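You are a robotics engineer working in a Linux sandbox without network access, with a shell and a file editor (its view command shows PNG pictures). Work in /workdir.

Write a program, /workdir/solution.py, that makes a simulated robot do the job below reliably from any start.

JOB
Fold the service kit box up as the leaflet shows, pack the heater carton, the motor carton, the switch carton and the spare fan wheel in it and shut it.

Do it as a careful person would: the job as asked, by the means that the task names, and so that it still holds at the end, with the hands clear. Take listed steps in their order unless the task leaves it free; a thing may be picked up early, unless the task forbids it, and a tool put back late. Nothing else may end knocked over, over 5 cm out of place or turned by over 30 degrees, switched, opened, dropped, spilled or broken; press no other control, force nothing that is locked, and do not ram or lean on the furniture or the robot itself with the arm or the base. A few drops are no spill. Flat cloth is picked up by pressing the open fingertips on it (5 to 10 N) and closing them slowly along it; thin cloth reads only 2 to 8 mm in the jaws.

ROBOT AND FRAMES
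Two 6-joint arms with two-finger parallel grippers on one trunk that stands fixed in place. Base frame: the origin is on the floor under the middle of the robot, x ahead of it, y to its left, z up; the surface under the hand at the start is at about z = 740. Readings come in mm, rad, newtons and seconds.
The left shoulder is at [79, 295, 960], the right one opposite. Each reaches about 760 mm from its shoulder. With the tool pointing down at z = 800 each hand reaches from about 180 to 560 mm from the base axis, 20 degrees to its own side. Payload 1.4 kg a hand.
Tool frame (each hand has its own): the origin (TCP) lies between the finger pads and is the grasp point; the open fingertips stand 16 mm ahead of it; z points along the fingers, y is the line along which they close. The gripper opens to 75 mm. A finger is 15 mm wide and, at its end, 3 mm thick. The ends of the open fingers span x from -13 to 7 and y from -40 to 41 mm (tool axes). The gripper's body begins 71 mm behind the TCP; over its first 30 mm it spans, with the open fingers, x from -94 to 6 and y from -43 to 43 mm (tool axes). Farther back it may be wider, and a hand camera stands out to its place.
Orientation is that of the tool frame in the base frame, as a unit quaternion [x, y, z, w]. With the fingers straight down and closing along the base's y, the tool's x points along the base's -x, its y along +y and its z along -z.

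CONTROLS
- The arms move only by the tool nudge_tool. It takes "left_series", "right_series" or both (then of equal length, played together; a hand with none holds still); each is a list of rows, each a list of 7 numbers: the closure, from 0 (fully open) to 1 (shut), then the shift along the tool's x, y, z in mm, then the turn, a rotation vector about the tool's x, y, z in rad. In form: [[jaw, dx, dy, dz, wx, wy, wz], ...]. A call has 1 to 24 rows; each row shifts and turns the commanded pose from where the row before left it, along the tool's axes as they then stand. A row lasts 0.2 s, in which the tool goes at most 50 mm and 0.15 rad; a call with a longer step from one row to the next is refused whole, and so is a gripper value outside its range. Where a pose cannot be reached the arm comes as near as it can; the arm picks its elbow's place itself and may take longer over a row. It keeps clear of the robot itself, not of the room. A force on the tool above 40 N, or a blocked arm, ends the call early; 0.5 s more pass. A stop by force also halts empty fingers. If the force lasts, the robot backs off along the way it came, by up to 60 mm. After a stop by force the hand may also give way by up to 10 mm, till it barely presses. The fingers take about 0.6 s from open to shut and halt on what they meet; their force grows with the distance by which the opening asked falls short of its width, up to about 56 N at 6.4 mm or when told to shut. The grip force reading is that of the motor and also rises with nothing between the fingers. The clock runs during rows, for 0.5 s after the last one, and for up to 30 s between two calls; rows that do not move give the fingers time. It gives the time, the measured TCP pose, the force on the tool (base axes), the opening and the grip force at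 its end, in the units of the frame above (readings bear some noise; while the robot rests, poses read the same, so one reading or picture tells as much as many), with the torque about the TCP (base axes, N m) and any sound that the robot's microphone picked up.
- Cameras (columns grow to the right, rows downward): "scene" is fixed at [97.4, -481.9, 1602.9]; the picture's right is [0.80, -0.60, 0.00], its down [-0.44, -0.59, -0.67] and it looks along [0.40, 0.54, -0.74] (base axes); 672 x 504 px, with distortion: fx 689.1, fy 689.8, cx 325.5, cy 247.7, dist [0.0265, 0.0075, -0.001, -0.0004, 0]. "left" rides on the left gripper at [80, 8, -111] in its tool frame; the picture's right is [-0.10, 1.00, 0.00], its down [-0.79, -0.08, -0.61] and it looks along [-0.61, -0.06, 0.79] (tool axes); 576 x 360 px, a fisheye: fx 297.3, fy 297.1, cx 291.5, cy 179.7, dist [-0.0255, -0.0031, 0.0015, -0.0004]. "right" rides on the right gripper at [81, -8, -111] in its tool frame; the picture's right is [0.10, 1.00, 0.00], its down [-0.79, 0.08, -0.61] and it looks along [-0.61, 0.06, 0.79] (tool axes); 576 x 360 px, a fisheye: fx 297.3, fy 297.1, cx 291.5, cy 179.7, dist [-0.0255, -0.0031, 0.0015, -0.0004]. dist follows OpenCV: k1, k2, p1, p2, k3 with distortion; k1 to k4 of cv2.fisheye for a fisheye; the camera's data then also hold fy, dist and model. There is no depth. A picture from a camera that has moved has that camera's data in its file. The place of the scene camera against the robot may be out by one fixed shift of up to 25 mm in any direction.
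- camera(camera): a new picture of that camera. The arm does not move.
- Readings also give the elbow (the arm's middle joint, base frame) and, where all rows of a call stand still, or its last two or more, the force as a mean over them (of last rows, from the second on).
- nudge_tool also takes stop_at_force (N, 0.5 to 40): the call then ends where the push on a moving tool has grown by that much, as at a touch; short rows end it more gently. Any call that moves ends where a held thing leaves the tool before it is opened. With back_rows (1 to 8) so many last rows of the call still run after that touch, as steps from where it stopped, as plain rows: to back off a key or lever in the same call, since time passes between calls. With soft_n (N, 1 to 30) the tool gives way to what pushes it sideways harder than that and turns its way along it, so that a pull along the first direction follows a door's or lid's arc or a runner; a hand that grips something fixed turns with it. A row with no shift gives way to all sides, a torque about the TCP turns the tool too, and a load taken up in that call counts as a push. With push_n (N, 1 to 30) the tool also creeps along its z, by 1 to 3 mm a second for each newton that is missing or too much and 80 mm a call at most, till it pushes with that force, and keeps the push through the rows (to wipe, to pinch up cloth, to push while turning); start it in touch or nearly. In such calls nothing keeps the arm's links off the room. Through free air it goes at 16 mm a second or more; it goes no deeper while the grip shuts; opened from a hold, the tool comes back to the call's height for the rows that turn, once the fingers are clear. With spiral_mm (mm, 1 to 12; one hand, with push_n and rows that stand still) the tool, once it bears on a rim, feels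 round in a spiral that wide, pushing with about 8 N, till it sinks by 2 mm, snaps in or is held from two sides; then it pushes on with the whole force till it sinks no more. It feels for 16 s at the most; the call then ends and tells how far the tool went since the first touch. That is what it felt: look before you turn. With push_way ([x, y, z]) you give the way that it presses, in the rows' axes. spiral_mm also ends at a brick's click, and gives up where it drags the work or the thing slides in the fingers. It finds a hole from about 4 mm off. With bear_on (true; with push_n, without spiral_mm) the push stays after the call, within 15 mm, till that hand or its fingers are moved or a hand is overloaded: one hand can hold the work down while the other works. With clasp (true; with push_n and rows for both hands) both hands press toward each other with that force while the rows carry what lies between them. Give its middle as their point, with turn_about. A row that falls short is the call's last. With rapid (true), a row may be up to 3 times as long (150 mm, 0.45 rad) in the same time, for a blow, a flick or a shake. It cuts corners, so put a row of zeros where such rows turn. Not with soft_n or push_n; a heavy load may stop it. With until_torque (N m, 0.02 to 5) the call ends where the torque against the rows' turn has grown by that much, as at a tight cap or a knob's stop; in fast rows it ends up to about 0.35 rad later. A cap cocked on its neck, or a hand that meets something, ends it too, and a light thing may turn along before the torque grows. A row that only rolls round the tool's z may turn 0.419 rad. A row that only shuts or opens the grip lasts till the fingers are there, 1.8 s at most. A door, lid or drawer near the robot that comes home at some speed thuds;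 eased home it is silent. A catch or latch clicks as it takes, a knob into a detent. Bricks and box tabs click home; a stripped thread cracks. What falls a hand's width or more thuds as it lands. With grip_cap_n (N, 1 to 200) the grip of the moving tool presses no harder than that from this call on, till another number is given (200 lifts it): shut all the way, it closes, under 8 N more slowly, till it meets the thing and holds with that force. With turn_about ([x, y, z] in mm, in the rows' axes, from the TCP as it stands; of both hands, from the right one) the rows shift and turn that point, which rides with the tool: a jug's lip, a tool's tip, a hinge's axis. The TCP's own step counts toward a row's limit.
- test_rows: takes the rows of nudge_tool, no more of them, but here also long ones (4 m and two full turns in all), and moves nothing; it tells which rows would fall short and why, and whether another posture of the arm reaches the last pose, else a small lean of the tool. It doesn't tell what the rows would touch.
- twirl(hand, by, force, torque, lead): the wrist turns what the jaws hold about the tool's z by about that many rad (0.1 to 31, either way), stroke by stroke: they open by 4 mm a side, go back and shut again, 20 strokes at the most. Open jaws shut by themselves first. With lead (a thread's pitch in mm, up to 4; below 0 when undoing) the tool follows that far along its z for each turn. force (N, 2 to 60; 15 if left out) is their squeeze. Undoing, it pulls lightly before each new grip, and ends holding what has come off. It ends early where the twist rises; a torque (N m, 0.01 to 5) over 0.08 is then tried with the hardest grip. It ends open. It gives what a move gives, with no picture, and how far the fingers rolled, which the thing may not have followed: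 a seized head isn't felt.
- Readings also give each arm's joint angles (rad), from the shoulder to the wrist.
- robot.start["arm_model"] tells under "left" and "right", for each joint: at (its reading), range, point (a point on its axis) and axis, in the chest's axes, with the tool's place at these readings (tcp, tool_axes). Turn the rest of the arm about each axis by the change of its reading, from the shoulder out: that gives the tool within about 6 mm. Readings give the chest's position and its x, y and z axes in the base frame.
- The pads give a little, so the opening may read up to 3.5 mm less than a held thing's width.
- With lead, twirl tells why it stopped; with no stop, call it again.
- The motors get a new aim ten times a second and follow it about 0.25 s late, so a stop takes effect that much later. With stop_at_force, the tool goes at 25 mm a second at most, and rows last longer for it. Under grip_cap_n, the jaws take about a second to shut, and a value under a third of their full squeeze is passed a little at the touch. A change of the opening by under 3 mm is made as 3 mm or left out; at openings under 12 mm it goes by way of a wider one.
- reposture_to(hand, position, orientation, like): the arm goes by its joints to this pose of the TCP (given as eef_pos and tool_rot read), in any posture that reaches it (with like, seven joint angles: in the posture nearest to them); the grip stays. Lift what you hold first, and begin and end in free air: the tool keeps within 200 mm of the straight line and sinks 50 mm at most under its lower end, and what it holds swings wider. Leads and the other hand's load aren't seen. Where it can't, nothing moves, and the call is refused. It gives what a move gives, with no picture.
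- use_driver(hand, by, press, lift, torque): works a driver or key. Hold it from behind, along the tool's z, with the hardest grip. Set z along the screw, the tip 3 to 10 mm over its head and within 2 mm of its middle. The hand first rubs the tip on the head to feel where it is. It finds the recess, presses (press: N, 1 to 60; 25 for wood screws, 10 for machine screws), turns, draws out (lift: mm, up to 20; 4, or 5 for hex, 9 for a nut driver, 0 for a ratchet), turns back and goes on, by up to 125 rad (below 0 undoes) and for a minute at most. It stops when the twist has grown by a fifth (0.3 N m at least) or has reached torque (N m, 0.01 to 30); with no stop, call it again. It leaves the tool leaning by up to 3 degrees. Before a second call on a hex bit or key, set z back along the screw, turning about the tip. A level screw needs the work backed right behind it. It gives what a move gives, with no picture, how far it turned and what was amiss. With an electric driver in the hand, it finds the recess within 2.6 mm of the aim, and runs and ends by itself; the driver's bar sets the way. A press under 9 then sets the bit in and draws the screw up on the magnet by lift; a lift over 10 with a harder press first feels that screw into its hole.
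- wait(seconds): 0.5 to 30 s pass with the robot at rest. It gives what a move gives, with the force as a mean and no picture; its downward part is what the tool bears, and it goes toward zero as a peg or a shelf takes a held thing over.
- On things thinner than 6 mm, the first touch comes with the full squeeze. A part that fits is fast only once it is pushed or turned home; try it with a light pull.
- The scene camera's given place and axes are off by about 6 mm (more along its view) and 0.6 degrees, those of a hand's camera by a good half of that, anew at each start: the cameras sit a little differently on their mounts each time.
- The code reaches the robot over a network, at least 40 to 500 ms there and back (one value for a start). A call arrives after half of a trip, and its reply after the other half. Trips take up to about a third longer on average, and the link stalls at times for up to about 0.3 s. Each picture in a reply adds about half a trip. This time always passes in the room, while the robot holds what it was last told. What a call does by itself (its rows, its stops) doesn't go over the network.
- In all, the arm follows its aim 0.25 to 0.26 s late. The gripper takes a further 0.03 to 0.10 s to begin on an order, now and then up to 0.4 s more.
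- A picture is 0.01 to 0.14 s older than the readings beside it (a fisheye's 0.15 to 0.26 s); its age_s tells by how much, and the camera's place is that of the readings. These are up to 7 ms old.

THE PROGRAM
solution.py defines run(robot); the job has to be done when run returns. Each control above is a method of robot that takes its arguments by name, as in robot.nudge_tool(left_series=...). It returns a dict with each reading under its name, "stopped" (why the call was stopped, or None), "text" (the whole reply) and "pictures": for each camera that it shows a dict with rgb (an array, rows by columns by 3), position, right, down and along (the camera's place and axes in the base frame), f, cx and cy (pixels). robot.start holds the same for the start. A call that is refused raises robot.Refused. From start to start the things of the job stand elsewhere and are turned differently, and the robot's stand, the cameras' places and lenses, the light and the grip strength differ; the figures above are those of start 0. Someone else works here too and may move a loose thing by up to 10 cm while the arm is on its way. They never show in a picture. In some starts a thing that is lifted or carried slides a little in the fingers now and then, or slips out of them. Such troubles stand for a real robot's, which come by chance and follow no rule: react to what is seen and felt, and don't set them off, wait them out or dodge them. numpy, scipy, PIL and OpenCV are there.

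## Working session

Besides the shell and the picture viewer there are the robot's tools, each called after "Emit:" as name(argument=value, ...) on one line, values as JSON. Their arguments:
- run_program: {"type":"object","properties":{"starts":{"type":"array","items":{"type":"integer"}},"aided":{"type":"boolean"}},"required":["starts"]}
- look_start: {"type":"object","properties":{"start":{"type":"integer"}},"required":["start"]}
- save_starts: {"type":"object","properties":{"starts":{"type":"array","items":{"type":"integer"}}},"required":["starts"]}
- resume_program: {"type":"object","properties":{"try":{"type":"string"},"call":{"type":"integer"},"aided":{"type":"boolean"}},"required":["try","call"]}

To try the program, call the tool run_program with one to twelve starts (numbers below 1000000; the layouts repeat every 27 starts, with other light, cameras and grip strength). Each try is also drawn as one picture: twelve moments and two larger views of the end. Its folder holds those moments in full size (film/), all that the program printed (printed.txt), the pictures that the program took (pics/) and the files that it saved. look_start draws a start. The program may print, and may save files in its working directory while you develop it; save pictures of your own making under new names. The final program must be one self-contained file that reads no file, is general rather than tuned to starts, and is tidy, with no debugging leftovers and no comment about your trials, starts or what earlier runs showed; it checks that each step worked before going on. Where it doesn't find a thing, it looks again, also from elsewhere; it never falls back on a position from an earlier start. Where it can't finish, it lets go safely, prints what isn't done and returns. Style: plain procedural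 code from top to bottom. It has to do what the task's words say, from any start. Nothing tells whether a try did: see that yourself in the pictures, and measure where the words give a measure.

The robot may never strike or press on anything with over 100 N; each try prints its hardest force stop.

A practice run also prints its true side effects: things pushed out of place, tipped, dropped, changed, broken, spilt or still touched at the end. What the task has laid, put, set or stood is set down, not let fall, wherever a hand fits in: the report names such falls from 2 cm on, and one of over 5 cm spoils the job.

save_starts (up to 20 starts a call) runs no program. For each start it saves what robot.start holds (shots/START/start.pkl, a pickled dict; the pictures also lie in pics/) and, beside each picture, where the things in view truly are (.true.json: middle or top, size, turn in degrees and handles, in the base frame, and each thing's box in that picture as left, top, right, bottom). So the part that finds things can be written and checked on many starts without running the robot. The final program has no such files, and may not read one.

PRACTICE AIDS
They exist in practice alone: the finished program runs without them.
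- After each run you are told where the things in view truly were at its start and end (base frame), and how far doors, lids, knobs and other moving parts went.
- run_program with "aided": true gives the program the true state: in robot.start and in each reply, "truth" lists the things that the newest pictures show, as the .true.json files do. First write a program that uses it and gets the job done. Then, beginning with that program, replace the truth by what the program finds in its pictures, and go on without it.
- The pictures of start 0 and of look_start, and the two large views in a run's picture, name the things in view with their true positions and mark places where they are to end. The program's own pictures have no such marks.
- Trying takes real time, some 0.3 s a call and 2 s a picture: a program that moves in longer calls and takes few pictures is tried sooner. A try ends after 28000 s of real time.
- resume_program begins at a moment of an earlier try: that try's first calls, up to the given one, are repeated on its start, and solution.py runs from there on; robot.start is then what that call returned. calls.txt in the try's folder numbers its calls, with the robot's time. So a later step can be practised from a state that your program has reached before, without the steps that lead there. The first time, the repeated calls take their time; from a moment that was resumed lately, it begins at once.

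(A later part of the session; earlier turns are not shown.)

```bash
cd /workdir; cat src/c_motion.py
```

```text
# ---------------------------------------------------------------- moving

# A pose of the fingertips with an opening (None keeps it) and a force that the hand is to exert at a point.
Aim = namedtuple('Aim', 'p R width force at', defaults=(None, None, None))
Option = namedtuple('Option', 'score hand aims shape')


def other(hand):
    return HANDS[hand == 'left']


def call(control, **arguments):
    try:
        reply = getattr(S.robot, control)(**arguments)
    except S.robot.Refused as refusal:
        raise Trouble(f'{control} was refused: {refusal}')
    if control not in ('camera', 'test_rows'):
        S.reply = reply
        S.clicked |= 'click' in reply['text']
    return reply


def reading(hand):
    R = Rotation.from_quat(S.reply[hand + '_tool_rot']).as_matrix()
    return S.reply[hand + '_eef_pos'] + TIP * R[:, 2], R


def opening(hand):
    return S.reply[hand + '_opening']


def corrected(hand, q, errors=None):
    """Where the hand truly is at these joint readings, given the errors of the joints and of the shoulder's place."""
    errors = S.errors[hand] if errors is None else errors
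    p, R = forward(hand, q + errors[:6])[:2]
    return Aim(p + errors[6:], R)


def actual(hand):
    return corrected(hand, inverse(hand, *reading(hand))[0])


def joints(hand, aim):
    return inverse(hand, aim.p - S.errors[hand][6:], aim.R)[0] - S.errors[hand][:6]


def command(hand, aim):
    """The pose to ask for: the soft joints have to be led beyond the aim to exert its force."""
    q = joints(hand, aim)
    if aim.force is not None:
        axes, places = forward(hand, q + S.errors[hand][:6])[2:]
        lever = (aim.p if aim.at is None else aim.at) - S.errors[hand][6:] - places
        q = q + np.cross(axes, lever / 1000) @ aim.force / STIFFNESS
    return forward(hand, q)[:2]


def in_box(p, R, width=None, force=None, at=None, pose=None):
    origin, axes = box_frame(pose)
    return Aim(origin + axes @ p, axes @ R * (1, S.mirror, 1), width,
               None if force is None else axes @ force, None if at is None else origin + axes @ at)


def to_box(aim):
    origin, axes = box_frame()
    return Aim((aim.p - origin) @ axes, axes.T @ aim.R * (1, S.mirror, 1), aim.width,
               None if aim.force is None else aim.force @ axes)


def clear_of(aim, up=0, back=0, width=None):
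    """An aim without its force, raised and drawn back along the fingers."""
    return Aim(aim.p + UP * up - back * aim.R[:, 2], aim.R, aim.width if width is None else width)


def row(start, end, jaw):
    (p, R), (p_end, R_end) = start, end
    shift = p_end - TIP * R_end[:, 2] - p + TIP * R[:, 2]
    return [float(value) for value in (jaw, *(shift @ R), *turn_vector(R.T @ R_end))]


def move(paths, step=25, spin=.12, again=2, **options):
    """Lead the hands together through their aims, by at most `step` mm and `spin` rad a row."""
    poses = {hand: [S.sent[hand]] for hand in paths}
    jaws = {hand: [S.jaws[hand]] for hand in paths}
    for index in range(max(map(len, paths.values()))):
        legs, count = {}, 1
        for hand, aims in paths.items():
            S.aim[hand] = aim = aims[min(index, len(aims) - 1)]
            (p, R), (p_end, R_end), jaw = poses[hand][-1], command(hand, aim), jaws[hand][-1]
            jaw_end = jaw if aim.width is None else np.clip(1 - aim.width / 75, 0, 1)
            legs[hand] = p, R, jaw, p_end - p, turn_vector(R.T @ R_end), jaw_end - jaw
            count = max(count, np.linalg.norm(p_end - p) / step, np.linalg.norm(legs[hand][4]) / spin)
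        for share in np.linspace(0, 1, int(np.ceil(count)) + 1)[1:]:
            for hand, (p, R, jaw, shift, twist, closing) in legs.items():
                poses[hand].append((p + shift * share, R @ rotation(twist * share)))
                jaws[hand].append(np.clip(jaw + closing * share, 0, 1))
    rows = {hand: list(map(row, poses[hand], poses[hand][1:], jaws[hand][1:])) for hand in paths}
    for first in range(0, max(map(len, rows.values())), 24):
        reply = call('nudge_tool', **{hand + '_series': rows[hand][first:first + 24] for hand in paths}, **options)
        for hand in paths:
            S.sent[hand], S.jaws[hand] = poses[hand][:first + 25][-1], jaws[hand][:first + 25][-1]
        if reply['stopped'] or 'out of reach' in reply['text']:
            S.sent.update({hand: reading(hand) for hand in (HANDS if reply['stopped'] else paths)})
            if again and not S.carried and 'left the tool' in (reply['stopped'] or ''):
                return move({hand: [S.aim[hand]] * 2 for hand in HANDS}, step, spin, again - 1, **options)
            raise Trouble(reply['stopped'] or 'a pose was out of reach')


def go(hand, aims, **options):
    move({hand: aims}, **options)


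def follow(hand, aims, lead=0, gain=.8, **options):
    """Go through the aims with a lead that makes up for the arm's lag; gives the lead for what follows."""
    go(hand, [aim._replace(p=aim.p + lead) for aim in aims], **options)
    lead = lead + gain * (aims[-1].p - actual(hand).p)
    return lead * min(1, 35 / np.linalg.norm(lead))


def trace(hand, aims, lead=0, **options):
    for aim in aims:
        lead = follow(hand, [aim], lead, **options)
    return lead


def set_jaws(hand, width, rows=3, **options):
    go(hand, [S.aim[hand]._replace(width=width)] * rows, **options)


def freedom(hand, aim):
    """How freely the arm takes an aim, in rad or in units of 100 mm; below zero it cannot."""
    sent = command(hand, aim)
    margins = [(hand_points(aim.p, aim.R, aim.width or 0)[HAND[:, 2] < -61, 2].min() - TABLE) / 100,
               inverse(hand, aim.p - S.errors[hand][6:], aim.R)[1] / 100]
    if aim.force is not None:
        margins += [1.25 - np.linalg.norm(sent[0] - aim.p) / 100,
                    3 * (.36 - np.linalg.norm(turn_vector(sent[1] @ aim.R.T)))]
    for p, R in [sent] + [aim[:2]] * (aim.force is not None):
        q, stretch = inverse(hand, p, R)
        points = hand_points(p, R, 40)
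        trunk = np.interp(points[:, 2], [850, 930], [178, 150]) - 25 * (HAND[:, 0] > 55)
        margins += [(q - LOW).min(), (HIGH - q).min(), stretch / 100, (points[:, 0] - trunk).min() / 150,
                    (forward(hand, q)[3][3:, 0].min() - 165) / 200]
    return min(margins)


def ranked(candidates, ignore=(), depth=0, gap=None):
    """Options, best first, from (hand, aims, penalty, shape). The hand has to clear the parts, and with `gap`
    also the card from `depth` behind the fingertips on, but for what `ignore` names."""
    options = []
    for hand, aims, penalty, shape in candidates:
        least = .3
        for aim in aims:
            least = min(least, freedom(hand, aim)) if least > 0 else least
        if least > 0:
            options.append(Option(least - penalty, hand, aims, shape))

    def fits(option):
        points = np.array([hand_points(aim.p, aim.R, aim.width or 0) for aim in option.aims])
        return part_gap(points.reshape(-1, 3), ignore) > 3 and (
            gap is None or card_gap(points[:, HAND[:, 2] <= -depth].reshape(-1, 3), ignore) > gap)

    return list(itertools.islice(filter(fits, sorted(options, key=lambda option: -option.score)), 250))


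def passable(*options):
    """Ask the robot whether it can play these options one after the other."""
    rows, last = {hand: [] for hand in HANDS}, dict(S.sent)
    for _, hand, aims, _ in options:
        start, end = joints(hand, S.aim[hand]), joints(hand, aims[0])
        for aim in [corrected(hand, start + (end - start) * share) for share in (.33, .66)] + list(aims):
            rows[hand].append(row(last[hand], command(hand, aim), .5))
            rows[other(hand)].append([.5] + [0.] * 6)
            last[hand] = command(hand, aim)
    return 'fall short' not in call('test_rows', **{hand + '_series': rows[hand] for hand in HANDS})['text']


def choose(options, skip=0):
    """The best option that the robot can play; `skip` passes over those that have been tried."""
    playable = list(itertools.islice(filter(passable, options[:20]), skip + 1))
    if not playable:
        raise Trouble('no arm gets there')
    return playable[-1]


def arm_gap(hand, aim):
    return apart(arm_balls(hand, aim.p, aim.R), arm_balls(other(hand), *actual(other(hand))[:2]))


def room(hand, aim):
    """Clearance of a hand, and of what it carries, from the card, the parts, the table and the other arm."""
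    points = hand_points(aim.p, aim.R, aim.width)
    if S.carried and S.carried[0] == hand:
        points = np.vstack([points, aim.p + S.carried[1] @ aim.R.T])
    return min(card_gap(points), part_gap(points), points[:, 2].min() - TABLE, arm_gap(hand, aim) - 10,
               20 + 200 * freedom(hand, aim))


def travel(hand, aim, step=40):
    """Swing through free air to an aim, by a higher way if the direct one is not clear."""
    def raised(pose, height):
        return np.clip(joints(hand, clear_of(pose, height)), LOW + .1, HIGH - .1)

    start = S.aim[hand]
    width = 75 * (1 - S.jaws[hand]) if aim.width is None else aim.width
    routes = [[]] + [[raised(start, height), raised(aim, height)] for height in (40, 90, 150)]
    routes += [[raised(start, height), joints(hand, home(hand)), raised(aim, height)] for height in (60, 130)]
    wanted = min(22, room(hand, clear_of(start, width=width)), room(hand, clear_of(aim, width=width))) - 3
    paths = []
    for route in routes:
        route = [joints(hand, start)] + route + [joints(hand, aim)]
        path = [corrected(hand, q)._replace(width=width) for a, b in zip(route, route[1:])
                for q in np.linspace(a, b, int(abs(b - a).max() / .1) + 2)[1:]]
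        paths.append((min(room(hand, pose) for pose in path), path))
        if paths[-1][0] >= wanted:
            break
    go(hand, max(paths, key=lambda entry: entry[0])[1], step=step, spin=.145)


def home(hand):
    """Beside the box and well above it, with the camera on it."""
    return Aim(np.array([330., 280 * SIDE[hand], 945]), turn(EX, -35 * SIDE[hand]) @ frame(-UP, -EX), 75)


def settle(hand):
    """Name the commanded pose outright, as the relative steps add up small errors."""
    p, R = S.sent[hand]
    call('reposture_to', hand=hand, position=(p - TIP * R[:, 2]).tolist(),
         orientation=Rotation.from_matrix(R).as_quat().tolist())


def go_home(hand):
    if np.linalg.norm(S.aim[hand].p - home(hand).p) > 1:
        travel(hand, home(hand)._replace(width=None))
        set_jaws(hand, 75, grip_cap_n=200)
        settle(hand)


def pointing(hand, p, lean, side=0, roll=0):
    """Fingers down at p, leaning away from the shoulder and to the side, and rolled."""
    out = unit((p - shoulder(hand)) * (1, 1, 0))
    return frame(out * np.tan(np.radians(lean)) + cross(UP, out) * np.tan(np.radians(side)) - UP, turn(UP, roll) @ -out)
```

```bash
cd /workdir; cat src/d_vision.py
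```

```text
# ---------------------------------------------------------------- the hand cameras

def given_mount(hand):
    """Place and axes of a hand's camera in the tool's axes."""
    picture, (p, R) = S.robot.start['pictures'][hand], reading(hand)
    axes = frame(np.array(picture['along']), np.array(picture['right']))
    return Aim((picture['position'] - p) @ R, R.T @ axes)


def ramp(values, low, high):
    return np.clip((values - low) / (high - low), 0, 1)


def as_view(hand, q, picture):
    """A picture with the joint readings that go with it, and with maps of where it shows card and table."""
    image = gaussian_filter(picture['rgb'].astype(np.float32), (.6, .6, 0))
    red, green, blue = np.log(image + 6).transpose(2, 0, 1)
    lit = ramp(image.max(2), 22, 36)
    return SimpleNamespace(
        hand=hand, q=q, image=image, lens=[picture[key] for key in ('f', 'fy', 'cx', 'cy', 'dist')],
        warmth=image[..., 0] - image[..., 1], shade=red, warm=red - green, yellow=green - blue,
        card=lit * ramp(red - green, .08, .16) * ramp(red - green, .62, .52) * ramp(green - blue, .12, .22),
        table=lit * ramp(green - red, .12, .25) * ramp(green - blue, -.02, .06))


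def snap(hand):
    call('wait', seconds=.5)  # a picture is older than its readings, and the arm is slow to settle
    return as_view(hand, inverse(hand, *reading(hand))[0], call('camera', camera=hand)['pictures'][hand])


def camera_of(view):
    tool, mount = corrected(view.hand, view.q), S.mount[view.hand]
    return Aim(tool.p + tool.R @ mount.p, tool.R @ mount.R)


def nudged(camera, change):
    return Aim(camera.p + change[:3], rotation(np.radians(change[3:])) @ camera.R)


def project(view, camera, points):
    fx, fy, cx, cy, dist = view.lens
    rays = (points - camera.p) @ camera.R
    radius = np.hypot(rays[..., 0], rays[..., 1]) + 1e-9
    angle = np.minimum(np.arctan2(radius, rays[..., 2]), 1.4)
    return (angle * np.polyval([*dist[3::-1], 1], angle ** 2) / radius)[..., None] * rays[..., :2] * (fx, fy) + (cx, cy)


def onto_table(eye, points, height=TABLE):
    return (eye + (points - eye) * ((height - eye[2]) / np.minimum(points[:, 2] - eye[2], -1e-3))[:, None])[:, :2]


def seen_at(view, pixels, height=TABLE):
    """Where the rays through these pixels meet a level plane."""
    fx, fy, cx, cy, dist = view.lens
    flat = (pixels - (cx, cy)) / (fx, fy)
    angle = radius = np.linalg.norm(flat, axis=1) + 1e-9
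    for _ in range(6):
        angle = radius / np.polyval([*dist[3::-1], 1], angle ** 2)
    camera = camera_of(view)
    rays = np.c_[flat * (np.sin(angle) / radius)[:, None], np.cos(angle)]
    return onto_table(camera.p, camera.p + rays @ camera.R.T, height)


def sample(image, pixels, order=1):
    return map_coordinates(image, [pixels[..., 1], pixels[..., 0]], order=order)


def solve(residuals, x, prior, spread, weights, tolerance, rounds=3):
    """Gauss-Newton steps that discount residuals over `tolerance`, with a normal prior on each unknown."""
    for _ in range(rounds):
        r = residuals(x)
        slopes = np.array([(residuals(x + step) - r) / .01 for step in .01 * np.eye(len(x))])
        weighted = slopes * weights / (1 + (r / tolerance) ** 2)
        x = x - np.linalg.solve(weighted @ slopes.T + np.diag(spread ** -2), weighted @ r + (x - prior) / spread ** 2)
    return x


def strongest(strength, offsets, least):
    """The offset of the peak in each row, and whether it is a true one."""
    peak = strength.argmax(1)
    return offsets[peak], (strength.max(1) > least) & (peak > 0) & (peak < len(offsets) - 1)


def finger_outline():
    """Points on the outline of the open fingers as the camera sees them, each with its tangent and its outward side."""
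    backs = np.array([(1, 3.2), (4, 3.8), (8, 4.5), (12, 5.2), (16, 5.9), (22, 7.1), (26, 7.9), (30, 9.4), (34, 11.1),
                      (38, 12.9), (42, 14.5), (46, 16.3), (51, 18.5), (56, 20.7), (61, 22.9)])
    edges = np.array([(6, -11.1), (10, -14.4), (14, -17.7), (18, -20.2), (22, -22.7), (26, -25.2), (31, -28.2),
                      (36, -31.5), (41, -34.5), (46, -37.6), (51, -42.1), (56, -45.6)])
    outline = []
    for side in (1, -1):
        for line, out in (([(5, side * (37.5 + y), -depth) for depth, y in backs], side * EY),
                          ([(x, side * 37.5, -depth) for depth, x in edges], -EX),
                          ([(5, side * y, 0) for y in (38.9, 39.2, 39.5)], UP)):
            outline += [(p, unit(tangent), out) for p, tangent in zip(line, np.gradient(np.array(line), axis=0))]
    return np.array(outline).transpose(1, 0, 2)


def image_normals(view, camera, points, tangents, outward):
    pixels = project(view, camera, points)
    normals = (project(view, camera, points + .1 * tangents) - pixels)[:, ::-1] * (1, -1)
    normals *= np.sign(((project(view, camera, points + .1 * outward) - pixels) * normals).sum(1))[:, None]
    return pixels, normals / (np.linalg.norm(normals, axis=1)[:, None] + 1e-12)


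def fit_mount(views):
    """How the camera truly sits, from the dark open fingers against the bright blank."""
    view, given = views[0], S.mount[views[0].hand]
    bright = np.max([view.image.max(2) for view in views], 0)
    points, tangents, outward = finger_outline()
    normals = image_normals(view, given, points, tangents, outward)[1]

    def contrast(change):
        pixels = project(view, nudged(given, change), points)
        return np.clip(sample(bright, pixels + 2.5 * normals) - sample(bright, pixels - 2 * normals), -40, 40).sum()

    grid = np.arange(-12, 12.1, 1.5)
    change = max((np.r_[given.R @ shift, 0, 0, 0] for shift in itertools.product(grid, grid, (-6, 0, 6))), key=contrast)
    for reach in (6, 3, 2):
        pixels, normals = image_normals(view, nudged(given, change), points, tangents, outward)
        offsets = np.arange(-reach, reach + .01, .1)
        inner, outer = (sample(bright, pixels[:, None] + normals[:, None] * (offsets + d)[:, None]) for d in (-.75, .75))
        offset, found = strongest(outer - inner, offsets, 12)
        change = solve(lambda x: ((project(view, nudged(given, x), points) - pixels) * normals).sum(1) - offset,
                       change, 0, np.repeat([3., .3], 3), found / .4 ** 2, reach / 4)
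    return nudged(given, change)


# ---------------------------------------------------------------- seeing the box

def card_model():
    """Samples of the blank: panel, point, tangent, outward side and face along every rim; panel and point within."""
    rims, fill = [], []
    for index, (name, panel) in enumerate(PANELS.items()):
        corners = np.c_[panel.outline, np.zeros(len(panel.outline))]
        for a, b in zip(corners, np.roll(corners, -1, 0)):
            count, tangent = int(np.linalg.norm(b - a) / 5), unit(b - a)
            for p in np.linspace(a, b, 2 * count + 1)[1::2]:
                tab = name == 'inner' and p[1] < -169 and 30 < abs(p[0]) < 64
                rims += [((index,) * 3, p - 3 * tab * EY + UP * CARD * (face > 0), tangent, cross(tangent, UP), face * UP)
                         for face in (1, -1)]
        low, high = corners.min(0), corners.max(0)
        grid = np.array(list(itertools.product(*(np.linspace(a + 5, b - 5, int((b - a) / 16) + 1)
                                                 for a, b in zip(low[:2], high[:2])))))
        fill += [(index, x, y, CARD / 2) for x, y in grid[outside(grid, panel.outline) == 0]
                 if name != 'lid' or y > 175]  # the label on the lid is as green as the table
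    rims, fill = np.array(rims), np.array(fill)
    return SimpleNamespace(panel=rims[:, 0, 0].astype(int), point=rims[:, 1], ways=rims[:, 2:],
                           fill_panel=fill[:, 0].astype(int), fill=fill[:, 1:])


MODEL = card_model()
NAMES = list(PANELS)


def family(names):
    """For each panel, whether it is one of these or hangs on one of them."""
    members = set(names)
    for name, panel in PANELS.items():
        members |= {name} if panel.parent in members else set()
    return np.isin(NAMES, list(members))


def loose_hinges():
    return [name for name in NAMES[1:] if not (S.latched and name in LOCKED)]


def placed(pose, angles):
    """Axes and shift of every panel in the base frame."""
    origin, axes = box_frame(pose)
    turns, shifts = zip(*folded(angles).values())
    return axes @ np.array(turns), origin + np.array(shifts) @ axes.T


def carried_by(places, panel, points):
    return np.einsum('kij,kj->ki', places[0][panel], points) + places[1][panel]


def visible_rims(view, camera, places, chosen):
    """Rim samples of the chosen panels that stand out against something farther away: their indices, pixels and
    outward normals in the picture, and whether what lies behind them is card."""
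    index = np.flatnonzero(chosen[MODEL.panel])
    points = carried_by(places, MODEL.panel[index], MODEL.point[index])
    tangent, out, face = np.einsum('kij,knj->nki', places[0][MODEL.panel[index]], MODEL.ways[index])
    rays = points - camera.p
    keep = (rays * out).sum(1) * (rays * face).sum(1) < 0
    index, points, rays, tangent, outward = index[keep], points[keep], rays[keep], tangent[keep], (out + face)[keep]
    aside = np.cross(tangent, rays)
    step = np.maximum(3.2, np.linalg.norm(rays, axis=1) / 140)
    aside *= (np.sign((aside * outward).sum(1)) * step / np.linalg.norm(aside, axis=1))[:, None]
    hidden, backed = np.zeros((2, len(index)), bool)
    for axes, shift, panel in zip(*places, PANELS.values()):
        eye, beside = (camera.p - shift) @ axes - UP * CARD / 2, (rays + aside) @ axes
        depth = -eye[2] / beside[:, 2]
        hit = (depth > 0) & (outside(eye[:2] + depth[:, None] * beside[:, :2], panel.outline) < 2)
        hidden |= hit & ((depth < 1) | (abs(eye[2] + rays @ axes[:, 2]) < 4.5))
        backed |= hit
    pixels, normals = image_normals(view, camera, points[~hidden], tangent[~hidden], aside[~hidden])
    return index[~hidden], pixels, normals, backed[~hidden]


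def rim_strength(view, pixels, normals, backed, offsets):
    """How much the picture looks like each rim at these offsets along its normal (1 is a clear edge), and whether it
    shows card or table there at all."""
    def beside(image, distance):
        return sample(image, pixels[:, None] + normals[:, None] * (offsets + distance)[:, None])

    card_in, card_out, table_out = beside(view.card, -2), beside(view.card, 2.5), beside(view.table, 2.5)
    on_table = (beside(view.warmth, -.75) - beside(view.warmth, .75)) / 20 * table_out
    on_card = abs(beside(view.shade, -.75) - beside(view.shade, .75)) / .1 * card_out
    known = np.minimum(card_in + beside(view.table, -2), card_out + table_out)
    return np.where(backed[:, None], on_card, on_table) * card_in, known


def agreement(views, cameras, pose, angles, chosen):
    """How many samples of the chosen panels the pictures bear out, and how many they speak against."""
    places, found, missed = placed(pose, angles), 0, 0
    within = chosen[MODEL.fill_panel]
    for view, camera in zip(views, cameras):
        _, pixels, normals, backed = visible_rims(view, camera, places, chosen)
        strength, known = rim_strength(view, pixels, normals, backed, np.array([-1., 0, 1]))
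        support, weight = np.clip(strength.max(1, initial=0), 0, 1), np.where(backed, .5, 1) * known[:, 1]
        fill = project(view, camera, carried_by(places, MODEL.fill_panel[within], MODEL.fill[within]))
        found += weight @ support
        missed += weight @ (1 - support) + 6 * sample(view.table, fill).sum()
    return found, missed


def refine(views, cameras, pose, angles, reaches, chosen, slack=1):
    """Draw the rims of the chosen panels onto the edges in the pictures, looking `reaches` pixels far in turn.
    The pose, the hinges and the cameras give way; `slack` is how little the cameras' places are trusted."""
    hinges = [name for name in loose_hinges() if chosen[NAMES.index(name)] and slack == 1]
    start = np.r_[pose, [angles[name] for name in hinges], np.zeros(6 * len(views))]
    spread = np.r_[15, 15, 5, [4] * len(hinges), np.tile(np.repeat([1., .25], 3) * slack, len(views))]

    def unpack(x):
        changes = x[3 + len(hinges):].reshape(-1, 6)
        return list(map(nudged, cameras, changes)), x[:3], {**angles, **dict(zip(hinges, x[3:]))}

    def residuals(x):
        moved, *state = unpack(x)
        places = placed(*state)
        return np.concatenate([
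            ((project(view, camera, carried_by(places, MODEL.panel[index], MODEL.point[index])) - target) * normals).sum(1)
            for view, camera, (index, target, normals, _) in zip(views, moved, matches)])

    x = start
    for reach in reaches:
        moved, *state = unpack(x)
        matches, offsets = [], np.linspace(-reach, reach, 33 + 4 * (reach > 8) * reach)
        for view, camera in zip(views, moved):
            index, pixels, normals, backed = visible_rims(view, camera, placed(*state), chosen)
            offset, found = strongest(rim_strength(view, pixels, normals, backed, offsets)[0], offsets, .5)
            found &= ~backed | (reach < 5)
            matches.append((index[found], (pixels + normals * offset[:, None])[found], normals[found],
                            np.where(backed[found], .1, .5)))
        x = solve(residuals, x, start, spread, np.concatenate([match[3] for match in matches]), reach / 3)
    return unpack(x)


def search_poses(views, centre, spans, steps):
    """Poses round `centre`, ordered by how well the box then lies on card in the pictures rather than on table."""
    fill = carried_by(placed((0, 0, 0), S.angles), MODEL.fill_panel, MODEL.fill)[::2]
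    xs, ys, headings = (middle + np.arange(-span, span + 1, step) for middle, span, step in zip(centre, spans, steps))
    shifts, scored = np.array(list(itertools.product(xs, ys, [0]))), []
    for heading in headings:
        points = shifts[:, None] + fill @ turn(UP, heading).T
        score = sum(sample(view.card - 1.5 * view.table, project(view, camera_of(view), points), 0).sum(1)
                    for view in views)
        scored.append((score.max(), np.r_[shifts[score.argmax(), :2], heading]))
    return [pose for _, pose in sorted(scored, key=lambda entry: -entry[0])]


EVERYTHING = family(['floor'])


def fit_box(views, pose, unsure):
    cameras, angles = [camera_of(view) for view in views], dict(S.angles)
    unsure = [name for name in loose_hinges() if name in unsure]
    sure = ~family(unsure) if len(unsure) < 8 else EVERYTHING
    cameras, pose, angles = refine(views, cameras, pose, angles, (16, 8, 4), sure)
    for name in unsure:
        def merit(angle):
            found, missed = agreement(views, cameras, pose, {**angles, name: angle}, family([name]))
            return found - .4 * missed - abs(angle - angles[name]) / 12

        angles[name] = max(np.arange(-3., 125 if name in WINGS + ['inner', 'flap'] else 103, 2.5), key=merit)
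    fitted, pose, angles = refine(views, [camera_of(view) for view in views], pose, angles, (6, 4, 2), EVERYTHING)
    return pose, angles, *agreement(views, fitted, pose, angles, EVERYTHING)


def see_box(views, unsure=()):
    """Update the box's pose and hinge angles; of the hinges in `unsure` little is known beforehand."""
    fit = fit_box(views, S.pose, unsure)
    if fit[2] < 1.2 * fit[3]:
        pose = search_poses(views, S.pose, (130, 130, 40), (10, 10, 5))[0]
        fit = max(fit, fit_box(views, pose, unsure), key=lambda fit: fit[2] - .4 * fit[3])
    carried = [name for name, pose in S.parts.items() if in_tray(pose[None, :3])]
    before = box_frame(), S.pose[2]
    S.pose, S.angles = fit[:2]
    for name in carried:
        (origin, axes), heading = before
        S.parts[name] = np.r_[in_box((S.parts[name][:3] - origin) @ axes, axes).p, S.parts[name][3] + S.pose[2] - heading]


def look(hand, unsure=()):
    """Look at the box from where the hand is."""
    pose = S.pose
    see_box([snap(hand)], unsure)
    if abs(offset_to(pose) * (1, 1, 2.5)).max() > 30:
        raise Trouble('the box has moved')


def review(unsure=()):
    """Look at the box from both sides, with both hands out of the way."""
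    for hand in HANDS:
        go_home(hand)
    see_box([snap(hand) for hand in HANDS], unsure)


# ---------------------------------------------------------------- seeing the parts

def colour_patches(name, view):
    """Outlines of the patches that have a part's colour, in pixels, and where along them table or card lies beyond.
    The wheel's white ring is sought at several levels of brightness."""
    part, ground, blue = PARTS[name], view.card + view.table > .5, view.image[..., 2]
    mask = ((part.warm[0] < view.warm) & (view.warm < part.warm[1]) & (part.yellow[0] < view.yellow)
            & (view.yellow < part.yellow[1]) & (view.image.max(2) > 22))
    usual = np.median(blue[ground]) if ground.any() else 255
    open_air = cv2.dilate(cv2.erode(np.uint8(ground), np.ones((3, 3))), np.ones((11, 11)))
    for level in (1.2, 1.55, 1.9, 2.3) if name == WHEEL else (0,):
        patches = cv2.morphologyEx(np.uint8(mask & (blue > level * usual)), cv2.MORPH_CLOSE, np.ones((3, 3)))
        for contour in cv2.findContours(patches, cv2.RETR_EXTERNAL, cv2.CHAIN_APPROX_NONE)[0]:
            pixels = contour[::1 + len(contour) // 150, 0]
            free = open_air[pixels[:, 1], pixels[:, 0]] & ((pixels > 0) & (pixels < np.array(blue.shape[::-1]) - 1)).all(1)
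            if free.sum() > 24 and cv2.contourArea(cv2.convexHull(contour)) > 80:
                yield pixels.astype(float), free > 0


def silhouette(name, size, pose, eye):
    """The outline of a carton, or of the wheel's top, cast from the eye onto the level of its foot."""
    corners = ([(cos(a) / 2, sin(a) / 2, 1) for a in range(0, 360, 15)] if name == WHEEL else
               list(itertools.product((-.5, .5), (-.5, .5), (0, 1))))
    flat = onto_table(eye, np.multiply(corners, size) @ turn(UP, pose[3]).T + pose[:3], pose[2])
    return flat[cv2.convexHull(np.float32(flat), returnPoints=False)[:, 0]]


def fit_part(name, size, view, pixels, free, foot):
    """The pose of a part that accounts best for a patch, and the share of its outline that the patch bears out."""
    eye, points = camera_of(view).p, seen_at(view, pixels, foot)
    grain = max(np.linalg.norm(seen_at(view, pixels + way, foot) - points, axis=1).mean() for way in np.eye(2))
    tolerance = 1 + grain

    def beyond(x):
        outline = silhouette(name, size, np.insert(x, 2, foot), eye)
        edges = np.roll(outline, -1, 0) - outline
        normals = edges[:, ::-1] * (1, -1) / np.linalg.norm(edges, axis=1)[:, None]
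        gaps = ((points[:, None] - outline) * normals).sum(2).max(1) + grain / 2
        return np.where(free, gaps, np.maximum(gaps, 0))

    def merit(x):
        outline, gaps = silhouette(name, size, np.insert(x, 2, foot), eye), beyond(x)
        rim = np.vstack([np.linspace(a, b, int(np.linalg.norm(b - a) / 3) + 1, endpoint=False)
                         for a, b in zip(outline, np.roll(outline, -1, 0))])
        borne = cdist(rim, points[free & (abs(gaps) < tolerance)]).min(1, initial=99) < 2 + tolerance
        return borne.mean() - 2 * (gaps > 2 * tolerance).mean() - grain / 12

    def fitted(x, tolerances):
        for step in tolerances:
            x = solve(beyond, x, x, np.array([20., 20, 20]), 1, step, 2)
        return x

    middle, _, heading = cv2.minAreaRect(np.float32(seen_at(view, pixels, foot + size[2] * (1 if name == WHEEL else .5))))
    starts = [np.r_[middle + shift * size[0] * turn(UP, angle)[:2, 0], angle] for shift in (0, -.25, .25)
              for angle in ([0] if name == WHEEL else heading + np.arange(0, 180, 45))]
    x = fitted(max((fitted(start, (10, 4)) for start in starts), key=merit), (tolerance, tolerance / 2))
    return merit(x), np.insert(x, 2, foot)


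def sight_part(name, views, foot=None):
    """The best sighting of a part in these pictures: merit, pose and size, as a carton may lie on its side."""
    length, width, height = PARTS[name].size
    sightings = [(0, None, None)]
    for view in views:
        for pixels, free in colour_patches(name, view):
            points = seen_at(view, pixels, (foot or TABLE) + height)
            middle, extent = points.mean(0), np.ptp(points, axis=0).max()
            if 150 < middle[0] < 900 and abs(middle[1]) < 700 and .5 * width < extent < length + 70:
                level = foot or TABLE + CARD * (card_gap(np.array([[*middle, TABLE + CARD]])) < 1)
                for size, doubt in [((length, width, height), 0), ((length, height, width), .15)][:1 + (name != WHEEL)]:
                    merit, pose = fit_part(name, size, view, pixels, free, level)
                    sightings.append((merit - doubt, pose, size))
    return max(sightings, key=lambda sighting: sighting[0])


def see_part(name, views):
    """Note where a part lies, or forget it if the pictures do not show it. Less is needed to see it in its old place."""
    merit, pose, size = sight_part(name, views)
    before = S.parts.pop(name, None)
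    if merit > .4 or merit > .15 and before is not None and np.linalg.norm((pose - before)[:2]) < 25:
        if before is not None:
            pose[3] = before[3] + wrap(pose[3] - before[3], 180) * (name != WHEEL)
        S.parts[name], S.sizes[name] = pose, size
    return name in S.parts


def table_is_free(points):
    """Whether the first pictures show bare table, or the blank on it, at and round these points."""
    ring = [(22 * cos(a), 22 * sin(a), 0) for a in range(0, 360, 45)]
    points = (points[points[:, 2] < TABLE + 1, None] + ring).reshape(-1, 3)
    return np.max([sample(view.table + view.card, project(view, camera_of(view), points))
                   for view in S.first_views], 0).min() > .5


def scan_table(shift=0):
    """Pictures of the whole table within reach."""
    views = []
    for hand in HANDS:
        go_home(other(hand))
        for x, lean in ((290, 0), (400, 27)):
            travel(hand, Aim(np.array([x + abs(shift) / 3, (230 + shift) * SIDE[hand], 975]),
                             turn(EY, -lean) @ frame(-UP, -EX), 75))
            views.append(snap(hand))
    go_home(HANDS[1])
    return views


def find_part(name):
    for shift in (0, 150, -130):
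        if name in S.parts or see_part(name, scan_table(shift)):
            return
    raise Trouble(f'the {name} is nowhere to be seen')


# ---------------------------------------------------------------- the first look round

def fit_blank(view, poses):
    """The camera's pose and that of the flat blank as one picture shows them, and how well it bears them out."""
    fits = []
    for pose in poses:
        pose = search_poses([view], pose, (45, 45, 9), (5, 5, 3))[0]
        cameras, pose, _ = refine([view], [camera_of(view)], pose, S.angles, (20, 12, 6, 3, 2), EVERYTHING, 20)
        found, missed = agreement([view], cameras, pose, S.angles, EVERYTHING)
        fits.append((found - missed, cameras[0], pose))
    return max(fits, key=lambda fit: fit[0])


def find_blank():
    for shift in (0, -130, 150):
        views, fits = scan_table(shift), []
        for view in views:
            poses = search_poses([view], (460, 0, 0), (200, 340, 175), (20, 20, 10))
            turned = next(pose for pose in poses if abs(wrap(pose[2] - poses[0][2])) > 100)
            fits.append(fit_blank(view, [poses[0], turned]))
        merit, _, pose = max(fits, key=lambda fit: fit[0])
        if merit > 50:
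            return pose, views
    raise GiveUp('the blank is nowhere to be seen')


def calibrate():
    """Find the errors of the arms' readings by looking at the resting blank from several postures."""
    middle, sightings = in_box([0, 55, 0], np.eye(3)).p, []
    for hand in HANDS:
        views = []
        for lean, side, roll, height in ((10, 0, 0, 150), (30, 25, -60, 100), (5, -25, 60, 100), (35, -10, 20, 75)):
            p = middle + [0, 50 * SIDE[hand], height]
            R = pointing(hand, p, lean, side * SIDE[hand], roll * SIDE[hand])
            toward = unit((shoulder(hand) - p) * (1, 1, 0))
            travel(hand, max((Aim(p + toward * back, R, 75) for back in range(0, 240, 10)),
                             key=lambda aim: min(.15, freedom(hand, aim), (arm_gap(hand, aim) - 30) / 200)))
            views.append(snap(hand))
        go_home(hand)
        views.append(snap(hand))
        S.mount[hand] = mount = fit_mount(views)
        for view in views:
            merit, camera, pose = fit_blank(view, [S.pose])
            origin, axes = box_frame(pose)
            R = camera.R @ mount.R.T
            if merit > 30:
                sightings.append((hand, view.q, (camera.p - R @ mount.p - origin) @ axes, axes.T @ R))
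    if min(sum(sighting[0] == hand for sighting in sightings) for hand in HANDS) < 3:
        raise Trouble('the blank was not seen well enough')

    def residuals(x):
        (origin, axes), errors = box_frame(x[:3]), dict(zip(HANDS, x[3:].reshape(2, 9)))
        parts = [x[3:] / np.tile([.02, .02, .02, .05, .05, .05, 12, 12, 5], 2)]
        for hand, q, p, R in sightings:
            tool = corrected(hand, q, errors[hand])
            parts += [origin + axes @ p - tool.p, turn_vector(axes @ R @ tool.R.T) / .005]
        for hand in HANDS:
            p, R = np.array([300, 330 * SIDE[hand], 914]), frame(-UP, -EX)
            parts.append((corrected(hand, inverse(hand, p, R)[0], errors[hand]).p - p) / 5)
        return np.concatenate(parts)

    start = least_squares(residuals, np.r_[S.pose, np.zeros(18)], x_scale='jac').x
    fit = least_squares(residuals, start, x_scale='jac', loss='soft_l1', f_scale=2)
    if np.percentile(abs(fit.fun), 85) > 3.5:
        raise Trouble('the sightings of the blank disagree')
    S.pose, S.errors = fit.x[:3], dict(zip(HANDS, fit.x[3:].reshape(2, 9)))
    for hand in HANDS:
        S.aim[hand] = corrected(hand, inverse(hand, *S.sent[hand])[0])._replace(width=75)
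    S.calibrated = True


def survey():
    def locate(_):
        S.pose, S.first_views = find_blank()
        calibrate()

    S.calibrated = False
    insist('measure the blank', lambda: S.calibrated, locate, 3)
    S.mirror = -1 if sin(S.pose[2]) > 0 else 1
    S.lid_hand = 'right' if S.mirror > 0 else 'left'
    S.work_x = 402.
    for name in PARTS:
        see_part(name, S.first_views)
    review()
```

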